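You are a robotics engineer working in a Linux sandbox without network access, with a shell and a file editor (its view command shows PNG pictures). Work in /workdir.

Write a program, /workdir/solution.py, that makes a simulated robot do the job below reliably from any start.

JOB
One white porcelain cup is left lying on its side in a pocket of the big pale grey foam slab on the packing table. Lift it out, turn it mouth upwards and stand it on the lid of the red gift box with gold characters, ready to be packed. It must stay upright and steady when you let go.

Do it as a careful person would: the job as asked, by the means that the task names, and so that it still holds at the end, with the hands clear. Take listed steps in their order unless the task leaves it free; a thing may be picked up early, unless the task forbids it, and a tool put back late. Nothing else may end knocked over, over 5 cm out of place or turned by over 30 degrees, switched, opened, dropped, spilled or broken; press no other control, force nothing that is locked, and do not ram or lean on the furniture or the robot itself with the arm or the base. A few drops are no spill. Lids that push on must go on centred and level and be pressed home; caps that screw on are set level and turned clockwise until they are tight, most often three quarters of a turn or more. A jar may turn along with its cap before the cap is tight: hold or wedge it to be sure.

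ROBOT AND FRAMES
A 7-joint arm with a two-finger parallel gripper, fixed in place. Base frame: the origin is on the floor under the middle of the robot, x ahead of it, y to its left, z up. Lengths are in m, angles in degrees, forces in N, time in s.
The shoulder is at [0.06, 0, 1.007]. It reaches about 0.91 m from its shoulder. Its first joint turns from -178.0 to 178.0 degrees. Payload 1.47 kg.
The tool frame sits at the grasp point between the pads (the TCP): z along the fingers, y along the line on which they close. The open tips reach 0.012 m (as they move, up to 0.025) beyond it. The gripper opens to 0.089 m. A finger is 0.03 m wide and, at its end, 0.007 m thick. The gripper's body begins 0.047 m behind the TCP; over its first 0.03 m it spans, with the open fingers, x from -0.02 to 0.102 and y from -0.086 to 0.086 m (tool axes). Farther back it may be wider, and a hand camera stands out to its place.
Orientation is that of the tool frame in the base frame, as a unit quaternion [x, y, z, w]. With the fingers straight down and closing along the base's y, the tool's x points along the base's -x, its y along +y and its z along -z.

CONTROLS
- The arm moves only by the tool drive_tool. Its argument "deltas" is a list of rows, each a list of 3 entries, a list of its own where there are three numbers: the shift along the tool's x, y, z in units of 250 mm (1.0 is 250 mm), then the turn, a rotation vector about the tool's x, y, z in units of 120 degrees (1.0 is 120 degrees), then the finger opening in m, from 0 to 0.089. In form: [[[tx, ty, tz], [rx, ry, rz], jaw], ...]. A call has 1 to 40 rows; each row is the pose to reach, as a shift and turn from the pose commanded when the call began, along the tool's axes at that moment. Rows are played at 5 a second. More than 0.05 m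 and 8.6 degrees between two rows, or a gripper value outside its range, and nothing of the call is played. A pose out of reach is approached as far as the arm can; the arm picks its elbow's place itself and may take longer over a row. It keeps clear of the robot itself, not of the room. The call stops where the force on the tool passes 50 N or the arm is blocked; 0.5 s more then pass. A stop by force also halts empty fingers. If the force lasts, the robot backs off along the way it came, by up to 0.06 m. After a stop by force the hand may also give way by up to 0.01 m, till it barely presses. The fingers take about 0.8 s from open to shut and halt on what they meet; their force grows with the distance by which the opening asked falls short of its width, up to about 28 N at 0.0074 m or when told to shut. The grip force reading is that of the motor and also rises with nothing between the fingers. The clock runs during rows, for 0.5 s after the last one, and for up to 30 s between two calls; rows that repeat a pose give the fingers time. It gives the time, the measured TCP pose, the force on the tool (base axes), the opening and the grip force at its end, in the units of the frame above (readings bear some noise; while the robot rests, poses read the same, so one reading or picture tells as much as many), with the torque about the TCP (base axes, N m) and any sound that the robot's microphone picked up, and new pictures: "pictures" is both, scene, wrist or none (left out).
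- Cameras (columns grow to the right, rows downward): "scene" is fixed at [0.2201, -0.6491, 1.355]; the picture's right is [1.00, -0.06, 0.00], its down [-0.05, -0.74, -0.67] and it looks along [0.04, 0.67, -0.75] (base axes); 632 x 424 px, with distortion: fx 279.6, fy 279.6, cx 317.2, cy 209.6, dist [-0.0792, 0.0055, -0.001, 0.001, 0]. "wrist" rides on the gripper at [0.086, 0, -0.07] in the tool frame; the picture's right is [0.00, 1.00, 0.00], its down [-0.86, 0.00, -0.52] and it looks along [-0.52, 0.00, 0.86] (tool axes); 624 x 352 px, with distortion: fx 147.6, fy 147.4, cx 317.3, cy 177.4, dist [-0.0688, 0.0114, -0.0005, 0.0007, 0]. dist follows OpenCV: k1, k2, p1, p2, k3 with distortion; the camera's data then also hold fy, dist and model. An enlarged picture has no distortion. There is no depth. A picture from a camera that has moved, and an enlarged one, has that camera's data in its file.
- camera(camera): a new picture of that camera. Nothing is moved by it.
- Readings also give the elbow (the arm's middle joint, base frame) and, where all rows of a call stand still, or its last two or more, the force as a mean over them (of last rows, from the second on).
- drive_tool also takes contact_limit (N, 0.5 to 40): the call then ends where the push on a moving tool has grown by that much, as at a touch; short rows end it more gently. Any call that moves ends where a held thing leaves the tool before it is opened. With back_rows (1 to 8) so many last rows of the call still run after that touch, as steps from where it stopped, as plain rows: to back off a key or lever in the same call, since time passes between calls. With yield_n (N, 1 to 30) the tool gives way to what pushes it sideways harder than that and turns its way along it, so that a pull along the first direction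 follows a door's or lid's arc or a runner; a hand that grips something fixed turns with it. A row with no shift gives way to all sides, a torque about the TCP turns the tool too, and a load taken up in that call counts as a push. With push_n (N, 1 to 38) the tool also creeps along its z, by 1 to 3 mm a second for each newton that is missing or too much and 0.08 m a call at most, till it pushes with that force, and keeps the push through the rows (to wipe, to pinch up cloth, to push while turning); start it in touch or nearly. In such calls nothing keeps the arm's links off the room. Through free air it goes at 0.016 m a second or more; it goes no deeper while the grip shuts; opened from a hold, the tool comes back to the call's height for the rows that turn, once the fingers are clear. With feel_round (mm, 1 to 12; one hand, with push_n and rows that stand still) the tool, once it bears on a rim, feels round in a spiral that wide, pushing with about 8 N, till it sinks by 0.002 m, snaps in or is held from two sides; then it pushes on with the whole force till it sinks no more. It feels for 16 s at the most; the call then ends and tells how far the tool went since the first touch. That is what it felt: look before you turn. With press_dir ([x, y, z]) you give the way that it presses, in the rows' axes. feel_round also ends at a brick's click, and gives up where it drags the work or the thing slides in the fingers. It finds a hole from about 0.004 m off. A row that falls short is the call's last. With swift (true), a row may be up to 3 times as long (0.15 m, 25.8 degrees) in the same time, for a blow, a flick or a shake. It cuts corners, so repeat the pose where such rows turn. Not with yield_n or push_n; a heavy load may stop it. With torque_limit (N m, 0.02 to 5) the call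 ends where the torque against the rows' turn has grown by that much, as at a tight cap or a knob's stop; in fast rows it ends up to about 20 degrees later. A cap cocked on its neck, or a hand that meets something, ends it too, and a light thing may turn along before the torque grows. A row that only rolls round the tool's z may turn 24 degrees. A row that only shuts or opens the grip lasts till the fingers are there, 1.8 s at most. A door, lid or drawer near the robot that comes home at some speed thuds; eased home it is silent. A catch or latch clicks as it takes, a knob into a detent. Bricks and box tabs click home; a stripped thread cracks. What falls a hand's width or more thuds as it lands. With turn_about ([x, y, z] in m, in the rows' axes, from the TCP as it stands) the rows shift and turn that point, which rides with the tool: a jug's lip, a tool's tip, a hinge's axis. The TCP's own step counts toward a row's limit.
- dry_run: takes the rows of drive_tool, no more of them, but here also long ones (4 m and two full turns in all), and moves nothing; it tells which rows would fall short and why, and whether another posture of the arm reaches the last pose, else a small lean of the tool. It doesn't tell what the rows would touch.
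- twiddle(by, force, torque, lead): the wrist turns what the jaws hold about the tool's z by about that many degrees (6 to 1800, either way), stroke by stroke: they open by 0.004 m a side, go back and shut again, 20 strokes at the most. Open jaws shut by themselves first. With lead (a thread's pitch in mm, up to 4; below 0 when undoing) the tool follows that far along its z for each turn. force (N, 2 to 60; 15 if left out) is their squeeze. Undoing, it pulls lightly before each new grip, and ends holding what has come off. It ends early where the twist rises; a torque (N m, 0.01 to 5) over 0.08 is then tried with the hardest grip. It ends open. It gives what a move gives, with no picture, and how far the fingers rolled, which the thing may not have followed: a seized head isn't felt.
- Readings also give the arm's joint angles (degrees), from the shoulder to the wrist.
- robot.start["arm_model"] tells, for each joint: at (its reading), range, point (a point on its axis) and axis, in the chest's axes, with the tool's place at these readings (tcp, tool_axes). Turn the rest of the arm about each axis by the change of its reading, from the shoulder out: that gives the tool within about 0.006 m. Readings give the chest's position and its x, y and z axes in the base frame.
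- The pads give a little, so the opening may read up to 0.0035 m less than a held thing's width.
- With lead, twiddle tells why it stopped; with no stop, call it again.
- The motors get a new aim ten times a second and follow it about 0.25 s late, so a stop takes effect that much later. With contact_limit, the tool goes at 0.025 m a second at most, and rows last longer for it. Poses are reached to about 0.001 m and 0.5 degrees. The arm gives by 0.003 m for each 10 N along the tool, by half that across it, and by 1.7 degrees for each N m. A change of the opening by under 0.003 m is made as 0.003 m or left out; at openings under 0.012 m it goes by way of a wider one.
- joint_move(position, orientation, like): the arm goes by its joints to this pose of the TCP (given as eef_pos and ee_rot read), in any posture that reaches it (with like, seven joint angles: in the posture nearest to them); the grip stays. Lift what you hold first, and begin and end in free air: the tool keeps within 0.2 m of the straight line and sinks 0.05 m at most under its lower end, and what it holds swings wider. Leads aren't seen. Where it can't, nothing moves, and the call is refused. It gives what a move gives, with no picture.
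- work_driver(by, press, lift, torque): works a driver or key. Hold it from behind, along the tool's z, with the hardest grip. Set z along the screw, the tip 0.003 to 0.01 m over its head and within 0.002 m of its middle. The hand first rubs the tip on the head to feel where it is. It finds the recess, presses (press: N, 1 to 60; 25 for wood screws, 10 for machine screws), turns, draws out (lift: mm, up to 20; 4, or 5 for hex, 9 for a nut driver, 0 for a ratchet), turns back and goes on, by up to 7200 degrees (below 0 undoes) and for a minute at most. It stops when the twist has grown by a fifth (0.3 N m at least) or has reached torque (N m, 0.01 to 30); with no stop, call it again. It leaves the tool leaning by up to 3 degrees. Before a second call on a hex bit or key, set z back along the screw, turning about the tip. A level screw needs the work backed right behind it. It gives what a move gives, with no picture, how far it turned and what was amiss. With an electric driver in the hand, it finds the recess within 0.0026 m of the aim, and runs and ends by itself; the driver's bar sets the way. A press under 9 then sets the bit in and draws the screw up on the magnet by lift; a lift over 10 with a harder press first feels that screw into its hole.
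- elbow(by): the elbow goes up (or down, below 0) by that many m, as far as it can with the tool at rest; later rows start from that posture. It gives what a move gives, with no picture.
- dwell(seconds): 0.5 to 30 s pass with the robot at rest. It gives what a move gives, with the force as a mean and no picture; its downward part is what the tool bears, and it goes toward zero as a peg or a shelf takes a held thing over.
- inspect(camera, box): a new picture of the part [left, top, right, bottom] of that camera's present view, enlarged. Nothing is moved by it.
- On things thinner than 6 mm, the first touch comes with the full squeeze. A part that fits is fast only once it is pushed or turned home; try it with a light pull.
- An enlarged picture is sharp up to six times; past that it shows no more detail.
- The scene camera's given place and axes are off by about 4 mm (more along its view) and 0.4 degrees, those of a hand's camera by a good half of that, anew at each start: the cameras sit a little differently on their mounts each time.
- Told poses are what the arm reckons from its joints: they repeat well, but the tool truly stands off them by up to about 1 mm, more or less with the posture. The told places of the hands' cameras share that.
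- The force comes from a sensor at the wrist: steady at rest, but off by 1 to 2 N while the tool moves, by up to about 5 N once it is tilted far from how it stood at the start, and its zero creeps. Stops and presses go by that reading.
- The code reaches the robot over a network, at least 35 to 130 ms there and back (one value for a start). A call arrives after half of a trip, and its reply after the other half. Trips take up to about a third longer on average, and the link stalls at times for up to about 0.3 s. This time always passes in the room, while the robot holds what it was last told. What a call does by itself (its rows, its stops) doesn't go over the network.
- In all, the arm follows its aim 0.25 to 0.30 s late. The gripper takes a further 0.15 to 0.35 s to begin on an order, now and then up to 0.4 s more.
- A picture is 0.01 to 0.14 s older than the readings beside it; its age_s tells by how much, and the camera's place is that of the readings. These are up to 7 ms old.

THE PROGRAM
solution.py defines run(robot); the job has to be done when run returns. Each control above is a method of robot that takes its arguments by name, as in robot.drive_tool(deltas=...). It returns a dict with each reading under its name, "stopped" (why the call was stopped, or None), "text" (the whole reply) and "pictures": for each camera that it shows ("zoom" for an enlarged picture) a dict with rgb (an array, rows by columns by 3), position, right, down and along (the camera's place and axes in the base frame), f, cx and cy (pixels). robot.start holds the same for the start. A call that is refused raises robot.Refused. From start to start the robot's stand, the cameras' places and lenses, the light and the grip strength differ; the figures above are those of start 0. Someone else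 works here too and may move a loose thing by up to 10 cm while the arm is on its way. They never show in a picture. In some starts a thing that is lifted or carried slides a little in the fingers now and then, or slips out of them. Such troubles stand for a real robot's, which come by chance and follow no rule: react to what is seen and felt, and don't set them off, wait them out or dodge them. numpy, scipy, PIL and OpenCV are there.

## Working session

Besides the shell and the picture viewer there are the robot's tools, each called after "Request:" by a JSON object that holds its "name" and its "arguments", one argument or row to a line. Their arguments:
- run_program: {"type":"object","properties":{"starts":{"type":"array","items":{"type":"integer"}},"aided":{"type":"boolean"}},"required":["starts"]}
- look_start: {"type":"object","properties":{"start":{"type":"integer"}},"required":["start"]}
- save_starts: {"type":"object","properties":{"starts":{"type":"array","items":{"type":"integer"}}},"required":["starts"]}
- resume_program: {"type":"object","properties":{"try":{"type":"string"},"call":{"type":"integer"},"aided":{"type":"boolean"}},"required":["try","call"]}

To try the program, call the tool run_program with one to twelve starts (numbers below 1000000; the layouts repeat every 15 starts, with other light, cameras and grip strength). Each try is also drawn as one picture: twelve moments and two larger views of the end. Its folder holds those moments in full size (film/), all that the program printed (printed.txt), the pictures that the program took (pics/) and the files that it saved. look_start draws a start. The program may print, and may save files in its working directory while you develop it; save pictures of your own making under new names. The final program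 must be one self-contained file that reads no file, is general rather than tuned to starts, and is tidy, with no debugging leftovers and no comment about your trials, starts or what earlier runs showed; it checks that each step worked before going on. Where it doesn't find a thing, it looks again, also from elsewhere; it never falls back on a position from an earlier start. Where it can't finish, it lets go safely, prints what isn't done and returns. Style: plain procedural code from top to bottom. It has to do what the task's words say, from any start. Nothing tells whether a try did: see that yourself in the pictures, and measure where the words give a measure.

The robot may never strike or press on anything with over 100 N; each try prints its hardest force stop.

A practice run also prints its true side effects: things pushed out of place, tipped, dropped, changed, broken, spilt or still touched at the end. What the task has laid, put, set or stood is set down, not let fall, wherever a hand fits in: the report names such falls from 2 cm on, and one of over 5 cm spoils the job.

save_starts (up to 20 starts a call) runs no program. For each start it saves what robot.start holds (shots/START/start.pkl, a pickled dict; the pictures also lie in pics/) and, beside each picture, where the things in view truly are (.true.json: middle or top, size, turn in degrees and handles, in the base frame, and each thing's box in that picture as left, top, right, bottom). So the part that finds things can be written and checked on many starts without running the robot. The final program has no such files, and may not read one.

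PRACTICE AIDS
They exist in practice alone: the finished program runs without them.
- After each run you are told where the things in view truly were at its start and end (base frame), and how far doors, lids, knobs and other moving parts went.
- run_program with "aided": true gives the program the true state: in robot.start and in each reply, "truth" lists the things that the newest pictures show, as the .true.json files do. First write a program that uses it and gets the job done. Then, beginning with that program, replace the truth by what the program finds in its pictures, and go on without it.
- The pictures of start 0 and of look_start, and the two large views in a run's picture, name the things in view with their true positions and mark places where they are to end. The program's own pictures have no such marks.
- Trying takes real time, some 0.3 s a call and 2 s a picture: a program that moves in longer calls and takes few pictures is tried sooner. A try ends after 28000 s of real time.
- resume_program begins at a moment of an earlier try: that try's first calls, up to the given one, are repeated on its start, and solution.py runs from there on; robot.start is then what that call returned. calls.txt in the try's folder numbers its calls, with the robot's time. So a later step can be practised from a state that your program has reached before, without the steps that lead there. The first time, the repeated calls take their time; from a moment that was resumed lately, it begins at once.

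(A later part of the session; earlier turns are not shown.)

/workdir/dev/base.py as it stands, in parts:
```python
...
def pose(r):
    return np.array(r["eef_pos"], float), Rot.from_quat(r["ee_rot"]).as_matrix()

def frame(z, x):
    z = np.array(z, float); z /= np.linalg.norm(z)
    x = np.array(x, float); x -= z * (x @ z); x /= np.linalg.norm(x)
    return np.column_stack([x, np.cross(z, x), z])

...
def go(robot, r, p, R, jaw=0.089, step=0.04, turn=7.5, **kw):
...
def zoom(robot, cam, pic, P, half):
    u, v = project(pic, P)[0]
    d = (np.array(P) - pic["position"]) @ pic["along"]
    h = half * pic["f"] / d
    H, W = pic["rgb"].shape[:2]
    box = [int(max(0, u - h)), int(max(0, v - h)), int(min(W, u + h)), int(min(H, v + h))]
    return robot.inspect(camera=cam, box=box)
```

View /workdir/pics/e1a.png

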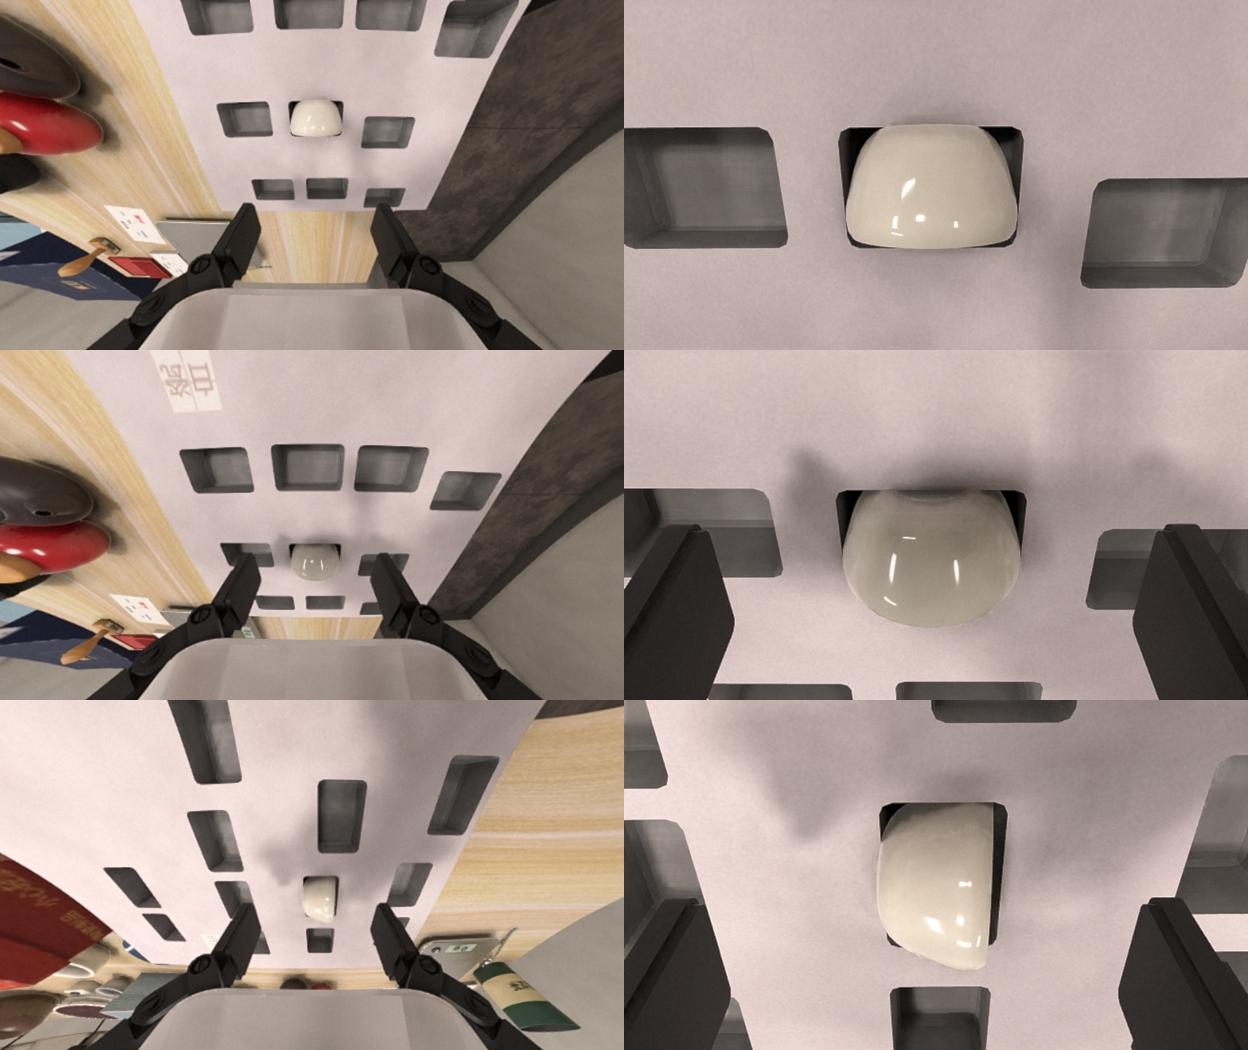

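View /workdir/pics/e1b.png

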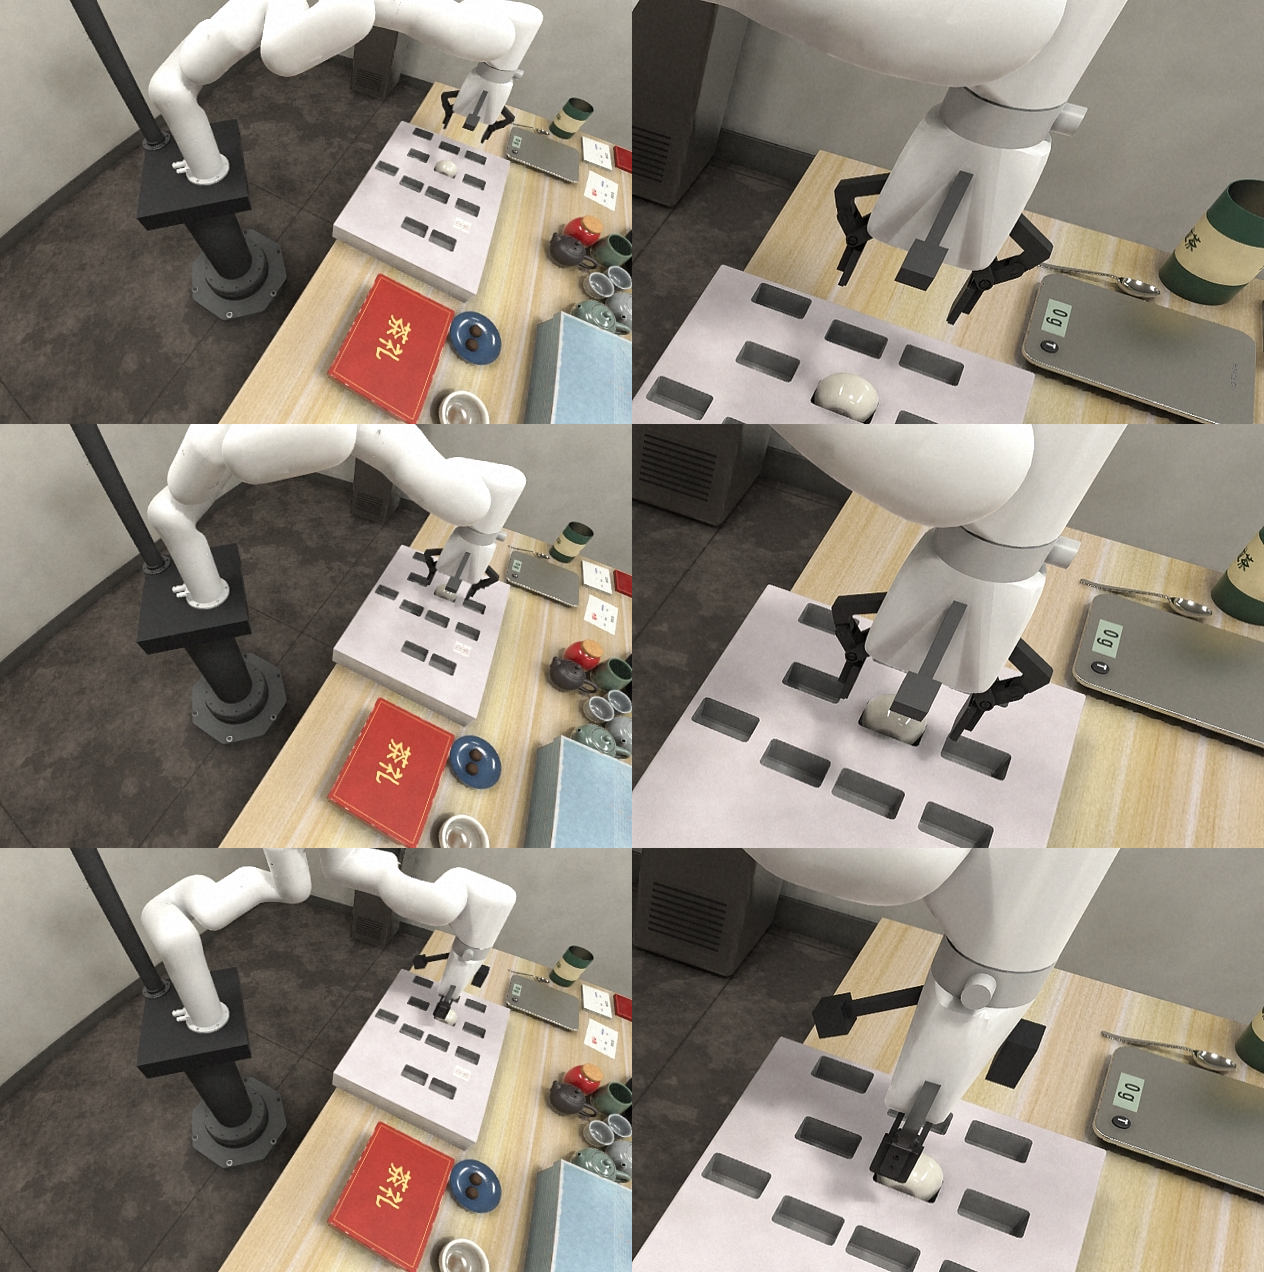

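```bash
cd /workdir; cat > dev/e2.py <<'EOF'
def cupt(r):
    t = [t for t in r["truth"] if t["name"] == "porcelain cup"]
    return {k: t[0][k] for k in ("centre", "yaw", "tilt")} if t else None

def settle(robot, jaw, n=2, **kw):
    return robot.drive_tool(deltas=[[[0, 0, 0], [0, 0, 0], jaw]] * n, **kw)

def run(robot):
    r = robot.start
    cup = np.array(cupt(r)["centre"])
    out = []
    a = np.array([1, 1, 0]) / 2 ** .5
    b = np.array([1, -1, 0]) / 2 ** .5
    up = np.array([0, 0, 1.])
    R = frame(-up, a)
    g = cup + 0.017 * a; g[2] = 0.826
    def snap(name, r, P):
        r2 = settle(robot, jaw, 1, pictures="both")
        z = zoom(robot, "wrist", r2["pictures"]["wrist"], P, 0.05)
        z2 = zoom(robot, "scene", r2["pictures"]["scene"], P, 0.12)
        out.append((name, r2["pictures"], z["pictures"]["zoom"], z2["pictures"]["zoom"], pose(r2)))
        print(name, cupt(r2), r2["eef_pos"], r2["grip_width"], r2["wrist_force"])
        return r2
    r = robot.joint_move(position=(g + up * 0.04).tolist(), orientation=Rot.from_matrix(R).as_quat().tolist(), like=[-20, 50, 0, 50, 0, 75, -65])
    print(r["text"])
    jaw = 0.089
    r = snap("pre", r, cup)
    jaw = 0.066
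    r = go(robot, r, g + up * 0.012, R, jaw)
    r = settle(robot, jaw)
    r = go(robot, r, g - up * 0.015, R, jaw, step=0.002, contact_limit=3)
    print(r["text"])
    for i in range(5):
        r = robot.drive_tool(deltas=[[[0, 0, 0.001 / .25], [0, 0, 0], jaw]] * 3)
        print(r["eef_pos"], r["wrist_force"], r["grip_width"], r["stopped"])
    r = robot.drive_tool(deltas=[[[0, 0, -0.006 / .25], [0, 0, 0], jaw]] * 3)
    print(r["eef_pos"], r["wrist_force"], r["grip_width"], r["stopped"])
    for jaw in (0.060, 0.056, 0.052, 0.045):
        r = settle(robot, jaw, 3)
        print(jaw, r["eef_pos"], r["wrist_force"], r["grip_width"], r["gripper_force"])
    r = snap("closed", r, cup)
    r = go(robot, r, g + up * 0.045, R, jaw, step=0.005)
    r = snap("lifted", r, cup + up * 0.045)
    p = g + up * 0.10 - a * 0.15
    r = go(robot, r, p, R, jaw, step=0.015)
    r = snap("moved", r, p - up * 0.02)
    R2 = frame(b * np.cos(np.radians(6)) - up * np.sin(np.radians(6)), up)
    p = p + up * 0.05
    r = go(robot, r, p, R2, jaw, turn=4)
    r = snap("turned", r, p + b * 0.02)
    robot.dwell(seconds=10)
    r = snap("wait", r, p + b * 0.02)
    pickle.dump(out, open("e.pkl", "wb"))
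EOF
cat dev/base.py dev/e2.py > solution.py
```

```text
(no output)
```

Request:
{"name": "run_program", "arguments": {
  "starts": [0],
  "aided": true
}}

```text
start 0: the program ran to its end; ended at 54 s after 36 calls; force stops 0; side effects: white cup is still touched; picture: runs/003_start0/film.png
truly, at the start (base frame, m): porcelain cup middle [0.721, -0.259, 0.803], turned 115.0 degrees; small gift box lid middle [0.41, -0.622, 0.837], turned -135.0 degrees; foam insert middle [0.655, -0.309, 0.778], turned -45.0 degrees
truly, at the end (base frame, m): porcelain cup middle [0.643, -0.369, 0.956], turned -30.0 degrees; small gift box lid middle [0.41, -0.622, 0.837], turned -135.0 degrees; foam insert middle [0.655, -0.309, 0.778], turned -45.0 degrees; pressed tea button middle [0.605, -0.64, 0.761], turned -135.0 degrees; tea dish middle [0.594, -0.65, 0.759], turned -135.0 degrees; pressed tea button middle [0.583, -0.661, 0.761], turned -135.0 degrees; clay teapot lid middle [0.915, -0.544, 0.807], turned -135.0 degrees; small gift box middle [0.41, -0.622, 0.798], turned -135.0 degrees; clay teapot middle [0.92, -0.552, 0.777], turned 119.0 degrees; cork stopper middle [0.985, -0.513, 0.816], turned -135.0 degrees; tea caddy middle [0.985, -0.513, 0.782], turned -135.0 degrees; teapot lid middle [0.854, -0.699, 0.812], turned -63.0 degrees
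truly, parts that move: tea scale tare button slides from 0 (shut) to 2 (open) mm: -0 at the start, -0 to -0 on the way, -0 at the end
.1 None F [0.2, 0.0, 0.1] w 0.066 0.1 [-23.0, 66.9, 9.0, 34.3, -8.4, 79.1, -62.7]
go [ 0.733 -0.247  0.811] err [ 0.0003 -0.0001  0.0133] 0.1 stopped in row 10: the force on the tool changed by as much as was asked; the commanded pose now lies on the row's line, as far along as the tool got F [-0.1, -0.1, 0.6] w 0.066 0.3 [-23.1, 67.1, 8.9, 36.3, -8.4, 77.0, -62.6]
t: 11.2
eef_pos: [0.7333, -0.2471, 0.8243]
ee_rot: [0.924, 0.382, 0.0, 0.0]
wrist_force: [-0.1, -0.1, 0.6]
moment: [0.05, 0.04, 0.01]
grip_width: 0.066
gripper_force: 0.3
joint angles: [-23.1, 67.1, 8.9, 36.3, -8.4, 77.0, -62.6]
elbow: [0.33, -0.106, 1.0731]
joints allow a turn about the tool's z of: [250.0, -120.0]
chest position: [0.0001, -0.0001, 1.0069]
chest axes: [[1.0, 0.0, 0.0], [0.0, 1.0, 0.0], [0.0, 0.0, 1.0]]
stopped in row 10: the force on the tool changed by as much as was asked; the commanded pose now lies on the row's line, as far along as the tool got
[0.7332, -0.247, 0.8238] [0.5, -0.3, 1.1] 0.066 None
[0.7328, -0.2468, 0.8231] [-0.1, -0.1, 1.4] 0.066 None
[0.7327, -0.2467, 0.8229] [0.9, -0.7, 2.0] 0.066 None
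[0.7324, -0.2467, 0.8218] [0.2, -0.2, 2.9] 0.066 None
[0.7328, -0.247, 0.8213] [-1.4, -0.2, 3.5] 0.066 None
[0.7326, -0.2466, 0.8254] [0.3, 0.0, 0.1] 0.066 None
0.06 [0.7325, -0.2466, 0.8257] [0.5, -0.1, 1.1] 0.06 0.0
0.056 [0.7334, -0.2468, 0.8259] [-0.4, 0.1, 0.9] 0.0549 0.0
0.052 [0.7334, -0.2467, 0.8263] [0.2, 0.2, 0.9] 0.054 7.4
0.045 [0.7332, -0.2467, 0.826] [0.0, 0.2, 2.2] 0.054 26.3
closed {'centre': [0.721, -0.259, 0.802], 'yaw': 117.0, 'tilt': 85} [0.7332, -0.2467, 0.8259] 0.054 [0.0, 0.1, 1.8]
go [ 0.733 -0.247  0.871] err [-0.0018 -0.0001 -0.0007] 0.1 None F [0.5, -0.3, -0.3] w 0.054 26.6 [-21.6, 68.0, 5.9, 26.8, -5.5, 85.2, -63.9]
lifted {'centre': [0.719, -0.26, 0.846], 'yaw': 117.0, 'tilt': 85} [0.7313, -0.2472, 0.8703] 0.054 [0.4, -0.6, -0.4]
go [ 0.627 -0.353  0.926] err [ 0.0019 -0.0007  0.0003] 0.4 None F [0.6, 0.0, -0.2] w 0.054 26.4 [-35.3, 44.5, 6.1, 59.5, -4.3, 76.1, -75.3]
moved {'centre': [0.617, -0.366, 0.902], 'yaw': 117.0, 'tilt': 85} [0.629, -0.3537, 0.926] 0.054 [0.5, 0.1, 0.0]
go [ 0.627 -0.353  0.976] err [-0.0001  0.0004  0.0002] 0.2 None F [0.1, -0.3, 0.5] w 0.054 26.1 [-68.4, 61.9, 64.2, 113.6, 17.9, -76.8, -57.9]
turned {'centre': [0.643, -0.369, 0.956], 'yaw': -30.0, 'tilt': 1} [0.6269, -0.3526, 0.9761] 0.054 [0.3, -0.2, 0.3]
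wait {'centre': [0.643, -0.369, 0.956], 'yaw': -30.0, 'tilt': 1} [0.6269, -0.3526, 0.9762] 0.054 [0.1, 0.2, 0.2]
```

```bash
cd /workdir; head -30 runs/003_start0/printed.txt; python3 -c "
import pickle, numpy as np, cv2
o=pickle.load(open('runs/003_start0/e.pkl','rb'))
R=lambda im: cv2.resize(im,(624,350))
cv2.imwrite('pics/e2a.png',np.vstack([np.hstack([x[1]['wrist']['rgb'][:350],R(x[2]['rgb']),cv2.resize(x[3]['rgb'],(525,350))]) for x in (o[0],o[1],o[2],o[4])])[:,:,::-1])
"
```

```text
t: 5.1
eef_pos: [0.7322, -0.2466, 0.8651]
ee_rot: [0.923, 0.384, 0.0, 0.0]
wrist_force: [0.2, 0.3, -0.5]
moment: [-0.04, 0.03, 0.01]
grip_width: 0.0888
gripper_force: 0.0
joint angles: [-22.6, 69.2, 10.9, 25.7, -10.2, 85.5, -63.1]
elbow: [0.3341, -0.1031, 1.0632]
chest position: [0.0001, -0.0001, 1.0069]
chest axes: [[1.0, 0.0, 0.0], [0.0, 1.0, 0.0], [0.0, 0.0, 1.0]]
pre {'centre': [0.721, -0.259, 0.803], 'yaw': 115.0, 'tilt': 84} [0.732, -0.247, 0.8656] 0.0888 [0.1, 0.1, -0.1]
go [ 0.733 -0.247  0.838] err [0.0002 0.0001 0.0001] 0.1 None F [0.2, 0.0, 0.1] w 0.066 0.1 [-23.0, 66.9, 9.0, 34.3, -8.4, 79.1, -62.7]
go [ 0.733 -0.247  0.811] err [ 0.0003 -0.0001  0.0133] 0.1 stopped in row 10: the force on the tool changed by as much as was asked; the commanded pose now lies on the row's line, as far along as the tool got F [-0.1, -0.1, 0.6] w 0.066 0.3 [-23.1, 67.1, 8.9, 36.3, -8.4, 77.0, -62.6]
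t: 11.2
eef_pos: [0.7333, -0.2471, 0.8243]
ee_rot: [0.924, 0.382, 0.0, 0.0]
wrist_force: [-0.1, -0.1, 0.6]
moment: [0.05, 0.04, 0.01]
grip_width: 0.066
gripper_force: 0.3
joint angles: [-23.1, 67.1, 8.9, 36.3, -8.4, 77.0, -62.6]
elbow: [0.33, -0.106, 1.0731]
joints allow a turn about the tool's z of: [250.0, -120.0]
chest position: [0.0001, -0.0001, 1.0069]
chest axes: [[1.0, 0.0, 0.0], [0.0, 1.0, 0.0], [0.0, 0.0, 1.0]]
stopped in row 10: the force on the tool changed by as much as was asked; the commanded pose now lies on the row's line, as far along as the tool got
[0.7332, -0.247, 0.8238] [0.5, -0.3, 1.1] 0.066 None
[0.7328, -0.2468, 0.8231] [-0.1, -0.1, 1.4] 0.066 None
[0.7327, -0.2467, 0.8229] [0.9, -0.7, 2.0] 0.066 None
```

View /workdir/pics/e2a.png

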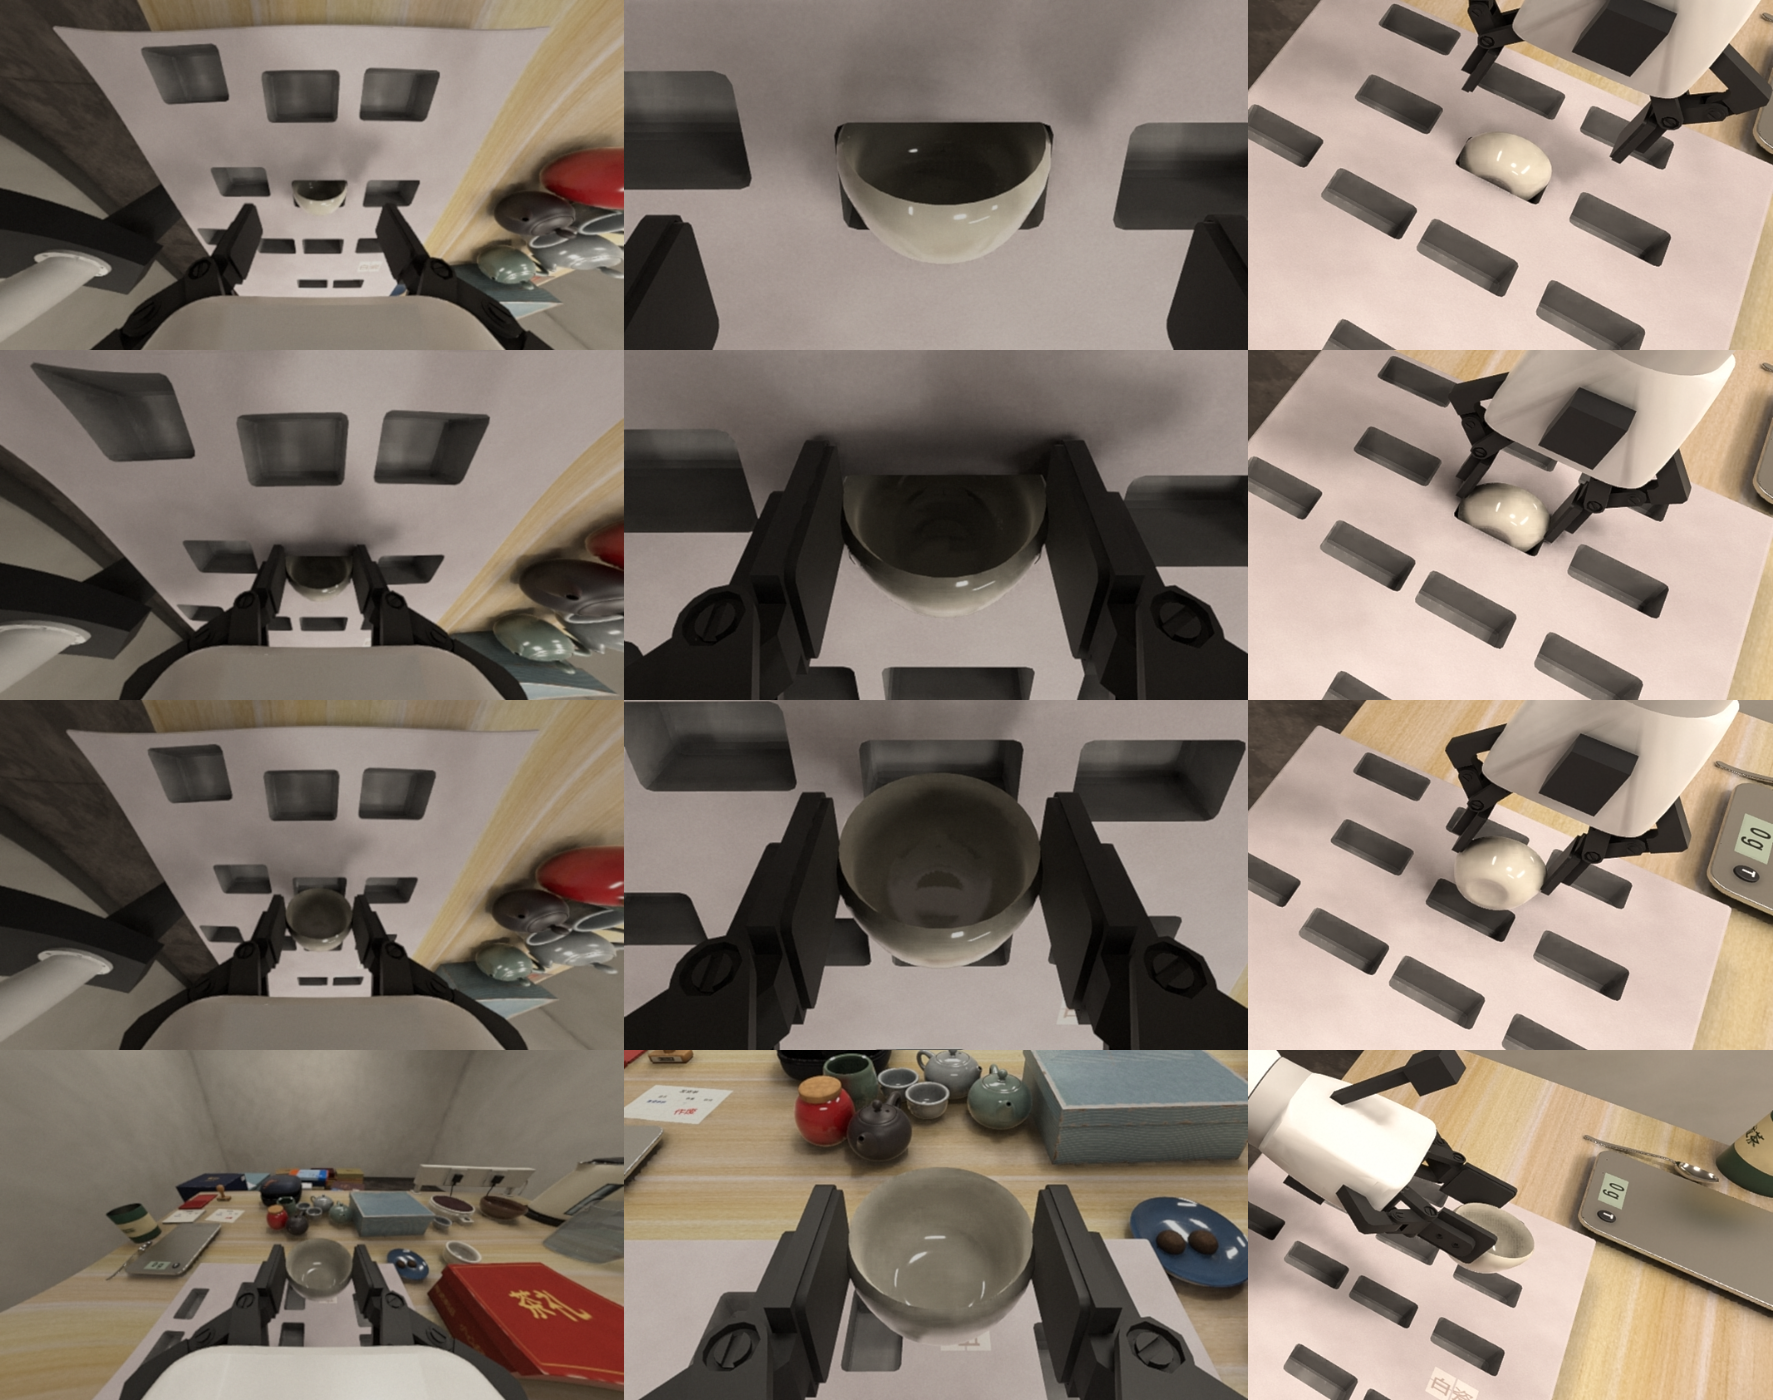

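```bash
cd /workdir; sed -i 's/^    print("go".*/    if r["stopped"] or np.linalg.norm(p1 - p) > 0.005: print("go", np.round(p, 3), np.round(p1 - p, 4), (r["stopped"] or "")[:60])/' dev/base.py; cat > dev/e3.py <<'EOF'
def thing(r, n):
    t = [t for t in r["truth"] if t["name"] == n]
    return t[0] if t else None

def settle(robot, jaw, n=2, **kw):
    return robot.drive_tool(deltas=[[[0, 0, 0], [0, 0, 0], jaw]] * n, **kw)

def run(robot):
    out = []
    try:
        job(robot, out)
    finally:
        pickle.dump(out, open("e.pkl", "wb"))

def job(robot, out):
    r = robot.start
    cup = np.array(thing(r, "porcelain cup")["centre"])
    lid = np.array(thing(r, "small gift box lid")["centre"])
    a = np.array([1, 1, 0]) / 2 ** .5
    b = np.array([1, -1, 0]) / 2 ** .5
    up = np.array([0, 0, 1.])
    jaw = 0.089
    def log(name, r):
        c = thing(r, "porcelain cup"); p, R = pose(r)
        if c: print(name, r["t"], c["centre"], c["tilt"], "inhand", np.round(R.T @ (np.array(c["centre"]) - p) * 1000).astype(int), r["grip_width"], r["wrist_force"][2], r["text"].split("chest axes")[-1].split("\n", 1)[-1][:80] if "\n" in r["text"].split("chest axes")[-1] else "")
    def snap(name, P=None, half=0.05, cams="wrist"):
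        r2 = settle(robot, jaw, 1, pictures=cams)
        z = zoom(robot, "wrist", r2["pictures"]["wrist"], P, half)["pictures"]["zoom"] if P is not None else None
        out.append(dict(name=name, pics=r2["pictures"], zoom=z, pose=pose(r2), truth=r2["truth"], width=r2["grip_width"]))
        log(name, r2)
        return r2
    az = np.arctan2(cup[1], cup[0] - 0.06) - 0.12
    e = np.array([np.cos(az), np.sin(az), 0]); s = np.cross(up, e)
    R = frame(-up + 0.3 * e, e)
    p = np.array([0.06, 0, 1.08]) + 0.55 * e
    r = robot.joint_move(position=p.tolist(), orientation=Rot.from_matrix(R).as_quat().tolist(), like=[np.degrees(az), 10, 0, 80, 0, 70, 0])
    r = snap("survey", cup, 0.2, "both")
    cup = np.array(thing(r, "porcelain cup")["centre"])
    for sg in (-1, 1):
        R = frame(-up + 0.3 * e, e)
        cam = cup + up * 0.2 + sg * 0.07 * s + 0.02 * e
        r = go(robot, r, cam - R @ [0.086, 0, -0.07], R)
        r = snap("side%d" % sg, cup)
    cup = np.array(thing(r, "porcelain cup")["centre"])
    R = frame(-up, a)
    g = cup + 0.015 * a; g[2] = 0.826
    r = go(robot, r, g + up * 0.035, R)
    r = snap("pre", cup)
    jaw = 0.064
    r = go(robot, r, g + up * 0.008, R, jaw)
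    r = settle(robot, jaw)
    r = go(robot, r, g - up * 0.015, R, jaw, step=0.002, contact_limit=7)
    log("pressed", r)
    jaw = 0.04
    r = settle(robot, jaw, 3)
    log("closed", r)
    r = go(robot, r, g + up * 0.04, R, jaw, step=0.008)
    r = snap("lifted", pose(r)[0] - up * 0.02)
    p = g + up * 0.08 - a * 0.12 - b * 0.06
    r = go(robot, r, p, R, jaw, step=0.02)
    log("moved", r)
    R2 = frame(b * np.cos(np.radians(6)) - up * np.sin(np.radians(6)), up)
    p = p + up * 0.04
    r = go(robot, r, p, R2, jaw, turn=5)
    r = snap("turned", p + b * 0.02, cams="both")
    lid = np.array((thing(r, "small gift box lid") or dict(centre=lid))["centre"])
    p = lid + up * (0.013 + 0.033 + 0.05) - b * 0.02
    r = go(robot, r, p, R2, jaw, step=0.02)
    r = snap("over", p + b * 0.02, cams="both")
    c = thing(r, "porcelain cup")
    if r["grip_width"] < 0.045: return
    lid = np.array(thing(r, "small gift box lid")["centre"])
    p = pose(r)[0] + lid + up * (0.013 + 0.0165 + 0.01) - np.array(c["centre"])
    r = go(robot, r, p, R2, jaw, step=0.01)
    r = go(robot, r, p - up * 0.02, R2, jaw, step=0.001, contact_limit=2.5)
    log("set", r)
    for jaw in (0.052, 0.058, 0.075):
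        r = settle(robot, jaw, 2)
    log("open", r)
    p = pose(r)[0]
    r = go(robot, r, p - b * 0.03 + up * 0.05, R2, jaw, step=0.015)
    jaw = 0.089
    r = snap("end", lid + up * 0.03, cams="both")
EOF
cat dev/base.py dev/e3.py > solution.py
```

```text
(no output)
```

Request:
{"name": "run_program", "arguments": {
  "starts": [1,2,3,8],
  "aided": true
}}

```text
start 1: the program ran to its end; ended at 90 s after 41 calls; force stops 0; side effects: none; picture: runs/004_start1/film.png
truly, at the start (base frame, m): porcelain cup middle [0.685, -0.224, 0.803], turned 115.0 degrees; small gift box lid middle [0.375, -0.587, 0.837], turned -135.0 degrees; foam insert middle [0.62, -0.273, 0.778], turned -45.0 degrees
truly, at the end (base frame, m): porcelain cup middle [0.39, -0.564, 0.867], turned -30.0 degrees; small gift box lid middle [0.375, -0.587, 0.837], turned -135.0 degrees; small gift box middle [0.375, -0.587, 0.798], turned -135.0 degrees; pressed tea button middle [0.548, -0.626, 0.761], turned -135.0 degrees; tasting bowl middle [0.46, -0.728, 0.773], turned -135.0 degrees; tea dish middle [0.559, -0.615, 0.759], turned -135.0 degrees; pressed tea button middle [0.569, -0.604, 0.761], turned -135.0 degrees; foam insert middle [0.619, -0.274, 0.778], turned -45.0 degrees; tea cup middle [0.531, -0.884, 0.767], turned -135.0 degrees; worn gift box lid middle [0.701, -0.775, 0.82], turned -133.0 degrees; dial middle [0.036, -0.813, 0.798], turned to 0.0 degrees (shut 0.0, open 355.0)
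truly, parts that move: tea scale tare button slides from 0 (shut) to 2 (open) mm: -0 at the start, -0 to -0 on the way, -0 at the end; dial turns from 0 (shut) to 355 (open) degrees: 0 at the start, 0 to 0 on the way, 0 at the end
survey 4.5 [0.685, -0.224, 0.803] 84 inhand [ 25 -80 296] 0.0888 0.2 
side-1 7.3 [0.685, -0.224, 0.803] 84 inhand [ 10 -70 116] 0.0888 0.0 
side1 9.7 [0.685, -0.224, 0.803] 84 inhand [  9  70 116] 0.0888 -0.1 
pre 13.3 [0.685, -0.224, 0.803] 84 inhand [-16   0  58] 0.0888 0.0 
go [ 0.696 -0.213  0.811] [ 0.0006 -0.0004  0.0117] stopped in row 11: the force on the tool changed by as much 
pressed 18.6 [0.685, -0.224, 0.801] 84 inhand [-15  -1  22] 0.064 2.3 stopped in row 11: the force on the tool changed by as much as was asked; the co
closed 20.4 [0.686, -0.223, 0.8] 85 inhand [-15   1  24] 0.054 5.2 
lifted 23.1 [0.685, -0.226, 0.84] 85 inhand [-15   1  24] 0.054 -0.3 
moved 25.2 [0.557, -0.267, 0.881] 85 inhand [-15   0  23] 0.054 -0.3 
turned 31.8 [0.585, -0.272, 0.929] 1 inhand [-15   0  24] 0.054 -0.4 
go [ 0.361 -0.573  0.933] [0.1256 0.193  0.0106] 
over 35.0 [0.502, -0.396, 0.926] 2 inhand [-15   1  24] 0.054 -0.6 
go [ 0.36  -0.571  0.894] [0.123  0.1834 0.0492] 
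go [ 0.36  -0.571  0.874] [0.0152 0.0227 0.0101] stopped in row 9: the force on the tool changed by as much a
set 83.9 [0.39, -0.565, 0.867] 1 inhand [-15   2  24] 0.054 0.7 stopped in row 9: the force on the tool changed by as much as was asked; the com
open 87.6 [0.39, -0.564, 0.867] 0 inhand [-14   2  23] 0.0744 -0.3 
end 90.2 [0.39, -0.564, 0.867] 0 inhand [-61   2  59] 0.0883 -0.1

start 2: the program ran to its end; ended at 102 s after 42 calls; force stops 0; side effects: none; picture: runs/004_start2/film.png
truly, at the start (base frame, m): porcelain cup middle [0.65, -0.259, 0.803], turned 115.0 degrees; small gift box lid middle [0.34, -0.622, 0.837], turned -135.0 degrees
truly, at the end (base frame, m): porcelain cup middle [0.361, -0.591, 0.867], turned -30.0 degrees; small gift box lid middle [0.34, -0.622, 0.837], turned -135.0 degrees; tasting bowl middle [0.424, -0.764, 0.773], turned -135.0 degrees; tea dish middle [0.523, -0.65, 0.759], turned -135.0 degrees; pressed tea button middle [0.534, -0.64, 0.761], turned -135.0 degrees; foam insert middle [0.584, -0.309, 0.778], turned -45.0 degrees; tea cup middle [0.495, -0.919, 0.767], turned -135.0 degrees; worn gift box lid middle [0.666, -0.81, 0.82], turned -133.0 degrees
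truly, parts that move: tea scale tare button slides from 0 (shut) to 2 (open) mm: -0 at the start, -0 to -0 on the way, -0 at the end
survey 3.6 [0.65, -0.259, 0.803] 84 inhand [  6 -77 292] 0.0889 0.2 
side-1 6.3 [0.65, -0.259, 0.803] 84 inhand [  9 -71 116] 0.0889 0.2 
side1 8.9 [0.65, -0.259, 0.803] 84 inhand [  9  70 115] 0.0889 0.2 
pre 12.9 [0.65, -0.259, 0.803] 84 inhand [-14   0  59] 0.0889 0.1 
go [ 0.661 -0.248  0.811] [ 0.0007 -0.0004  0.0108] stopped in row 11: the force on the tool changed by as much 
pressed 18.3 [0.65, -0.259, 0.801] 84 inhand [-15  -1  21] 0.0641 2.7 stopped in row 11: the force on the tool changed by as much as was asked; the co
closed 20.0 [0.651, -0.259, 0.801] 85 inhand [-16   1  22] 0.054 4.5 
lifted 22.8 [0.649, -0.261, 0.841] 85 inhand [-16   0  22] 0.054 -0.6 
moved 25.0 [0.522, -0.301, 0.884] 86 inhand [-16   0  23] 0.054 -0.4 
turned 31.6 [0.549, -0.308, 0.927] 1 inhand [-17   0  24] 0.054 0.4 
go [ 0.326 -0.608  0.933] [0.1593 0.2421 0.0107] 
over 34.2 [0.5, -0.382, 0.924] 2 inhand [-17   1  24] 0.054 0.6 
go [ 0.325 -0.606  0.896] [0.1543 0.2323 0.0477] 
go [ 0.325 -0.606  0.876] [0.02   0.0297 0.0097] stopped in row 15: the force on the tool changed by as much 
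set 93.9 [0.361, -0.591, 0.867] 1 inhand [-16  -1  24] 0.054 2.1 stopped in row 15: the force on the tool changed by as much as was asked; the co
open 98.5 [0.361, -0.591, 0.867] 0 inhand [-16   0  23] 0.0749 0.6 
end 101.6 [0.361, -0.591, 0.867] 0 inhand [-62   0  59] 0.0889 0.6

start 3: the program ran to its end; ended at 50 s after 34 calls; force stops 0; side effects: none; picture: runs/004_start3/film.png
truly, at the start (base frame, m): porcelain cup middle [0.721, -0.259, 0.803], turned 115.0 degrees; small gift box lid middle [0.41, -0.622, 0.837], turned -135.0 degrees
truly, at the end (base frame, m): porcelain cup middle [0.409, -0.622, 0.867], turned -30.0 degrees; small gift box lid middle [0.41, -0.622, 0.837], turned -135.0 degrees; tasting bowl middle [0.495, -0.764, 0.773], turned -135.0 degrees; pressed tea button middle [0.583, -0.661, 0.761], turned -135.0 degrees; tea dish middle [0.594, -0.65, 0.759], turned -135.0 degrees; pressed tea button middle [0.605, -0.64, 0.761], turned -135.0 degrees; tea cup middle [0.566, -0.919, 0.767], turned -135.0 degrees; foam insert middle [0.655, -0.309, 0.778], turned -45.0 degrees; dial middle [0.071, -0.849, 0.798], turned to 0.0 degrees (shut 0.0, open 355.0); tea timer middle [0.071, -0.849, 0.767], turned -135.0 degrees; worn gift box lid middle [0.736, -0.81, 0.82], turned -133.0 degrees
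truly, parts that move: tea scale tare button slides from 0 (shut) to 2 (open) mm: -0 at the start, -0 to -0 on the way, -0 at the end; dial turns from 0 (shut) to 355 (open) degrees: 0 at the start, 0 to 0 on the way, 0 at the end; turntable key slides from 0 (shut) to 2 (open) mm: -0 at the start, -0 to -0 on the way, -0 at the end
survey 3.9 [0.721, -0.259, 0.803] 84 inhand [ 69 -84 310] 0.0888 -0.2 
side-1 6.6 [0.721, -0.259, 0.803] 84 inhand [ 10 -70 116] 0.0888 -0.1 
side1 10.5 [0.721, -0.259, 0.803] 84 inhand [  8  70 116] 0.0888 -0.1 
pre 14.2 [0.721, -0.259, 0.803] 84 inhand [-15   0  58] 0.0888 0.1 
go [ 0.732 -0.248  0.811] [-0.0001 -0.0003  0.012 ] stopped in row 10: the force on the tool changed by as much 
pressed 19.3 [0.721, -0.259, 0.801] 84 inhand [-15   0  22] 0.064 2.8 stopped in row 10: the force on the tool changed by as much as was asked; the co
closed 20.9 [0.721, -0.259, 0.8] 85 inhand [-15   0  25] 0.054 4.5 
lifted 23.7 [0.721, -0.259, 0.838] 84 inhand [-15   0  25] 0.054 -0.4 
moved 26.2 [0.594, -0.301, 0.882] 85 inhand [-15   0  25] 0.054 -0.5 
turned 32.6 [0.619, -0.307, 0.928] 0 inhand [-16   0  24] 0.054 -0.7 
over 38.0 [0.413, -0.624, 0.915] 1 inhand [-15   0  24] 0.054 -0.7 
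go [ 0.394 -0.606  0.874] [-0.0001 -0.0002  0.0108] stopped in row 14: the force on the tool changed by as much 
set 42.8 [0.409, -0.622, 0.867] 0 inhand [-16   0  24] 0.054 0.4 stopped in row 14: the force on the tool changed by as much as was asked; the co
open 47.1 [0.409, -0.622, 0.867] 0 inhand [-16   0  24] 0.0743 -0.2 
end 50.0 [0.409, -0.622, 0.867] 0 inhand [-62   0  58] 0.0884 -0.4

start 8: the program ran to its end; ended at 105 s after 42 calls; force stops 0; side effects: none; picture: runs/004_start8/film.png
truly, at the start (base frame, m): porcelain cup middle [0.65, -0.259, 0.803], turned 115.0 degrees; small gift box lid middle [0.34, -0.622, 0.837], turned -135.0 degrees; foam insert middle [0.585, -0.309, 0.778], turned -45.0 degrees
truly, at the end (base frame, m): porcelain cup middle [0.356, -0.595, 0.867], turned -28.0 degrees; small gift box lid middle [0.34, -0.622, 0.837], turned -135.0 degrees; pressed tea button middle [0.513, -0.661, 0.761], turned -135.0 degrees; tasting bowl middle [0.424, -0.764, 0.773], turned -135.0 degrees; tea dish middle [0.523, -0.65, 0.759], turned -135.0 degrees; pressed tea button middle [0.534, -0.64, 0.761], turned -135.0 degrees; foam insert middle [0.585, -0.309, 0.778], turned -45.0 degrees; tea cup middle [0.495, -0.919, 0.767], turned -135.0 degrees; worn gift box lid middle [0.666, -0.81, 0.82], turned -133.0 degrees; dial middle [0.0, -0.849, 0.798], turned to 0.0 degrees (shut 0.0, open 355.0)
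truly, parts that move: tea scale tare button slides from 0 (shut) to 2 (open) mm: -0 at the start, -0 to -0 on the way, -0 at the end; dial turns from 0 (shut) to 355 (open) degrees: 0 at the start, 0 to 0 on the way, 0 at the end
survey 4.7 [0.65, -0.259, 0.803] 84 inhand [  6 -77 291] 0.0888 -0.2 
side-1 7.5 [0.65, -0.259, 0.803] 84 inhand [ 10 -70 116] 0.0888 0.1 
side1 10.2 [0.65, -0.259, 0.803] 84 inhand [ 10  71 116] 0.0888 0.1 
pre 14.1 [0.65, -0.259, 0.803] 84 inhand [-14   0  58] 0.0888 0.0 
go [ 0.661 -0.248  0.811] [ 0.0008 -0.0011  0.0118] stopped in row 10: the force on the tool changed by as much 
pressed 19.4 [0.65, -0.259, 0.801] 84 inhand [-15  -1  22] 0.064 1.9 stopped in row 10: the force on the tool changed by as much as was asked; the co
closed 21.3 [0.65, -0.259, 0.801] 85 inhand [-15   0  24] 0.0541 4.3 
lifted 24.1 [0.65, -0.26, 0.84] 85 inhand [-15   0  24] 0.0541 -0.2 
moved 26.6 [0.522, -0.301, 0.882] 85 inhand [-15   0  24] 0.0541 0.2 
turned 33.3 [0.55, -0.307, 0.93] 3 inhand [-14  -1  25] 0.0541 -0.3 
go [ 0.326 -0.608  0.933] [0.1586 0.2434 0.0117] 
over 36.1 [0.501, -0.381, 0.928] 2 inhand [-14   0  25] 0.0541 -0.1 
go [ 0.324 -0.605  0.893] [0.1562 0.2327 0.0514] 
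go [ 0.324 -0.605  0.873] [0.0163 0.0235 0.0084] stopped in row 23: the force on the tool changed by as much 
set 97.7 [0.356, -0.597, 0.867] 3 inhand [-12  -1  23] 0.0541 0.6 stopped in row 23: the force on the tool changed by as much as was asked; the co
open 101.7 [0.356, -0.595, 0.867] 0 inhand [-12  -1  23] 0.0749 0.1 
end 104.5 [0.356, -0.595, 0.867] 0 inhand [-58  -1  57] 0.0888 0.0
```

```bash
cd /workdir; cut -c1-170 runs/004_start2/calls.txt | sed -n 20,42p; cat > dev/kin.py <<'EOF'
import pickle, numpy as np
from scipy.spatial.transform import Rotation as Rot
from scipy.optimize import least_squares
st = pickle.load(open('/workdir/shots/0/start.pkl','rb')); M = st['arm_model']; C = np.array(st['chest position'])
def fk(q):
    R = np.eye(3); t = np.zeros(3); pts = []
    for qi, q0, p, ax in zip(q, M['at'], M['point'], M['axis']):
        pts.append(R @ p + t + C)
        Ri = Rot.from_rotvec(np.radians(qi - q0) * np.array(ax) / np.linalg.norm(ax)).as_matrix()
        t = t + R @ (np.array(p) - Ri @ p); R = R @ Ri
    return R @ M['tcp'] + t + C, R @ np.array(M['tool_axes']).T, np.array(pts)
lo, hi = np.array(M['range']).T
def ik(p, R, q0, w=1e-4):
    def f(q):
        a, B, _ = fk(q)
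        return np.r_[a - p, 0.3 * Rot.from_matrix(B @ R.T).as_rotvec(), w * np.radians(q - q0)]
    s = least_squares(f, np.clip(q0, lo + 1, hi - 1), bounds=(lo, hi))
    return s.x, np.linalg.norm(s.fun[:6])
def frame(z, x):
    z = np.array(z, float); z /= np.linalg.norm(z)
    x = np.array(x, float); x -= z * (x @ z); x /= np.linalg.norm(x)
    return np.column_stack([x, np.cross(z, x), z])
EOF
cd dev; python3 -c "
from kin import *
print(fk([-68.4, 61.9, 64.2, 113.6, 17.9, -76.8, -57.9])[0])
up=np.array([0,0,1.])
for lid in ([.34,-.622],[.41,-.622],[.27,-.55]):
  for yaw in (-135,-110,-90,-65,-45,-20,0):
    e=np.array([np.cos(np.radians(yaw)),np.sin(np.radians(yaw)),0])
    R=frame(e-0.1*up,up); p=np.r_[lid,0.882]-0.024*e
    az=np.degrees(np.arctan2(lid[1],lid[0]-.06))
    q,err=ik(p,R,np.array([az,30,0,110,0,-60,0.]),1e-3)
    print(lid,yaw,np.round(q),round(err,4),np.round(fk(q)[2][3:5,2],2))
"
```

```text
20 25.0 s drive_tool
21 30.7 s drive_tool
22 31.6 s drive_tool
23 31.7 s inspect
24 33.4 s drive_tool
25 34.2 s drive_tool
26 34.4 s inspect
27 35.5 s drive_tool
28 39.3 s drive_tool
29 43.2 s drive_tool
30 47.1 s drive_tool
31 55.7 s drive_tool
32 64.4 s drive_tool
33 73.1 s drive_tool
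34 81.7 s drive_tool
35 90.4 s drive_tool
36 93.9 s drive_tool
37 95.5 s drive_tool
38 97.0 s drive_tool
39 98.5 s drive_tool
40 99.9 s drive_tool
41 101.6 s drive_tool
42 101.7 s inspect
[ 0.62676572 -0.35270953  0.97608287]
[0.34, -0.622] -135 [-43.  89.   5.  26.  90. -85. -65.] 0.0546 [0.96 0.89]
[0.34, -0.622] -110 [-53.  70.  18.  73.  63. -81. -42.] 0.0 [1.06 0.85]
[0.34, -0.622] -90 [-54.  55.   5. 105.  42. -72. -16.] 0.0 [1.13 0.83]
[0.34, -0.622] -65 [-66.  51.  -0. 118.  -1. -73.   0.] 0.0 [1.15 0.83]
[0.34, -0.622] -45 [-77.  54.  -4. 109. -37. -72.  13.] 0.0 [1.14 0.83]
[0.34, -0.622] -20 [-79.  72. -19.  69. -63. -82.  44.] 0.0 [1.05 0.85]
[0.34, -0.622] 0 [-89.  89.  -4.  26. -90. -83.  65.] 0.042 [0.96 0.88]
[0.41, -0.622] -135 [-39.  88.   5.  26.  90. -84. -65.] 0.0952 [0.96 0.89]
[0.41, -0.622] -110 [-38.  89.   2.  27.  85. -72. -64.] 0.0035 [0.96 0.87]
[0.41, -0.622] -90 [-48.  62.   8.  90.  50. -70. -26.] 0.0 [1.1  0.84]
[0.41, -0.622] -65 [-58.  54.   0. 110.   8. -68.  -3.] 0.0 [1.14 0.83]
[0.41, -0.622] -45 [-70.  56.  -2. 105. -28. -68.  11.] 0.0 [1.13 0.83]
[0.41, -0.622] -20 [-73.  72. -17.  67. -60. -76.  44.] 0.0 [1.05 0.85]
[0.41, -0.622] 0 [-84.  89.  -1.  27. -90. -77.  65.] 0.045 [0.96 0.88]
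[0.27, -0.55] -135 [-49.  74.  13.  62.  85. -95. -44.] 0.0 [1.04 0.85]
[0.27, -0.55] -110 [-55.  55.  15. 109.  63. -87. -21.] 0.0 [1.13 0.84]
[0.27, -0.55] -90 [-58.  47.   7. 129.  37. -84.  -6.] 0.0 [1.17 0.83]
[0.27, -0.55] -65 [-72.  45.  -1. 136.  -7. -86.   1.] 0.0 [1.18 0.83]
[0.27, -0.55] -45 [-81.  48.  -8. 127. -42. -84.   8.] 0.0 [1.16 0.83]
[0.27, -0.55] -20 [-82.  60. -19.  96. -69. -91.  28.] 0.0 [1.11 0.84]
[0.27, -0.55] 0 [-92.  79.  -9.  51. -90. -95.  50.] 0.0 [1.01 0.86]
```

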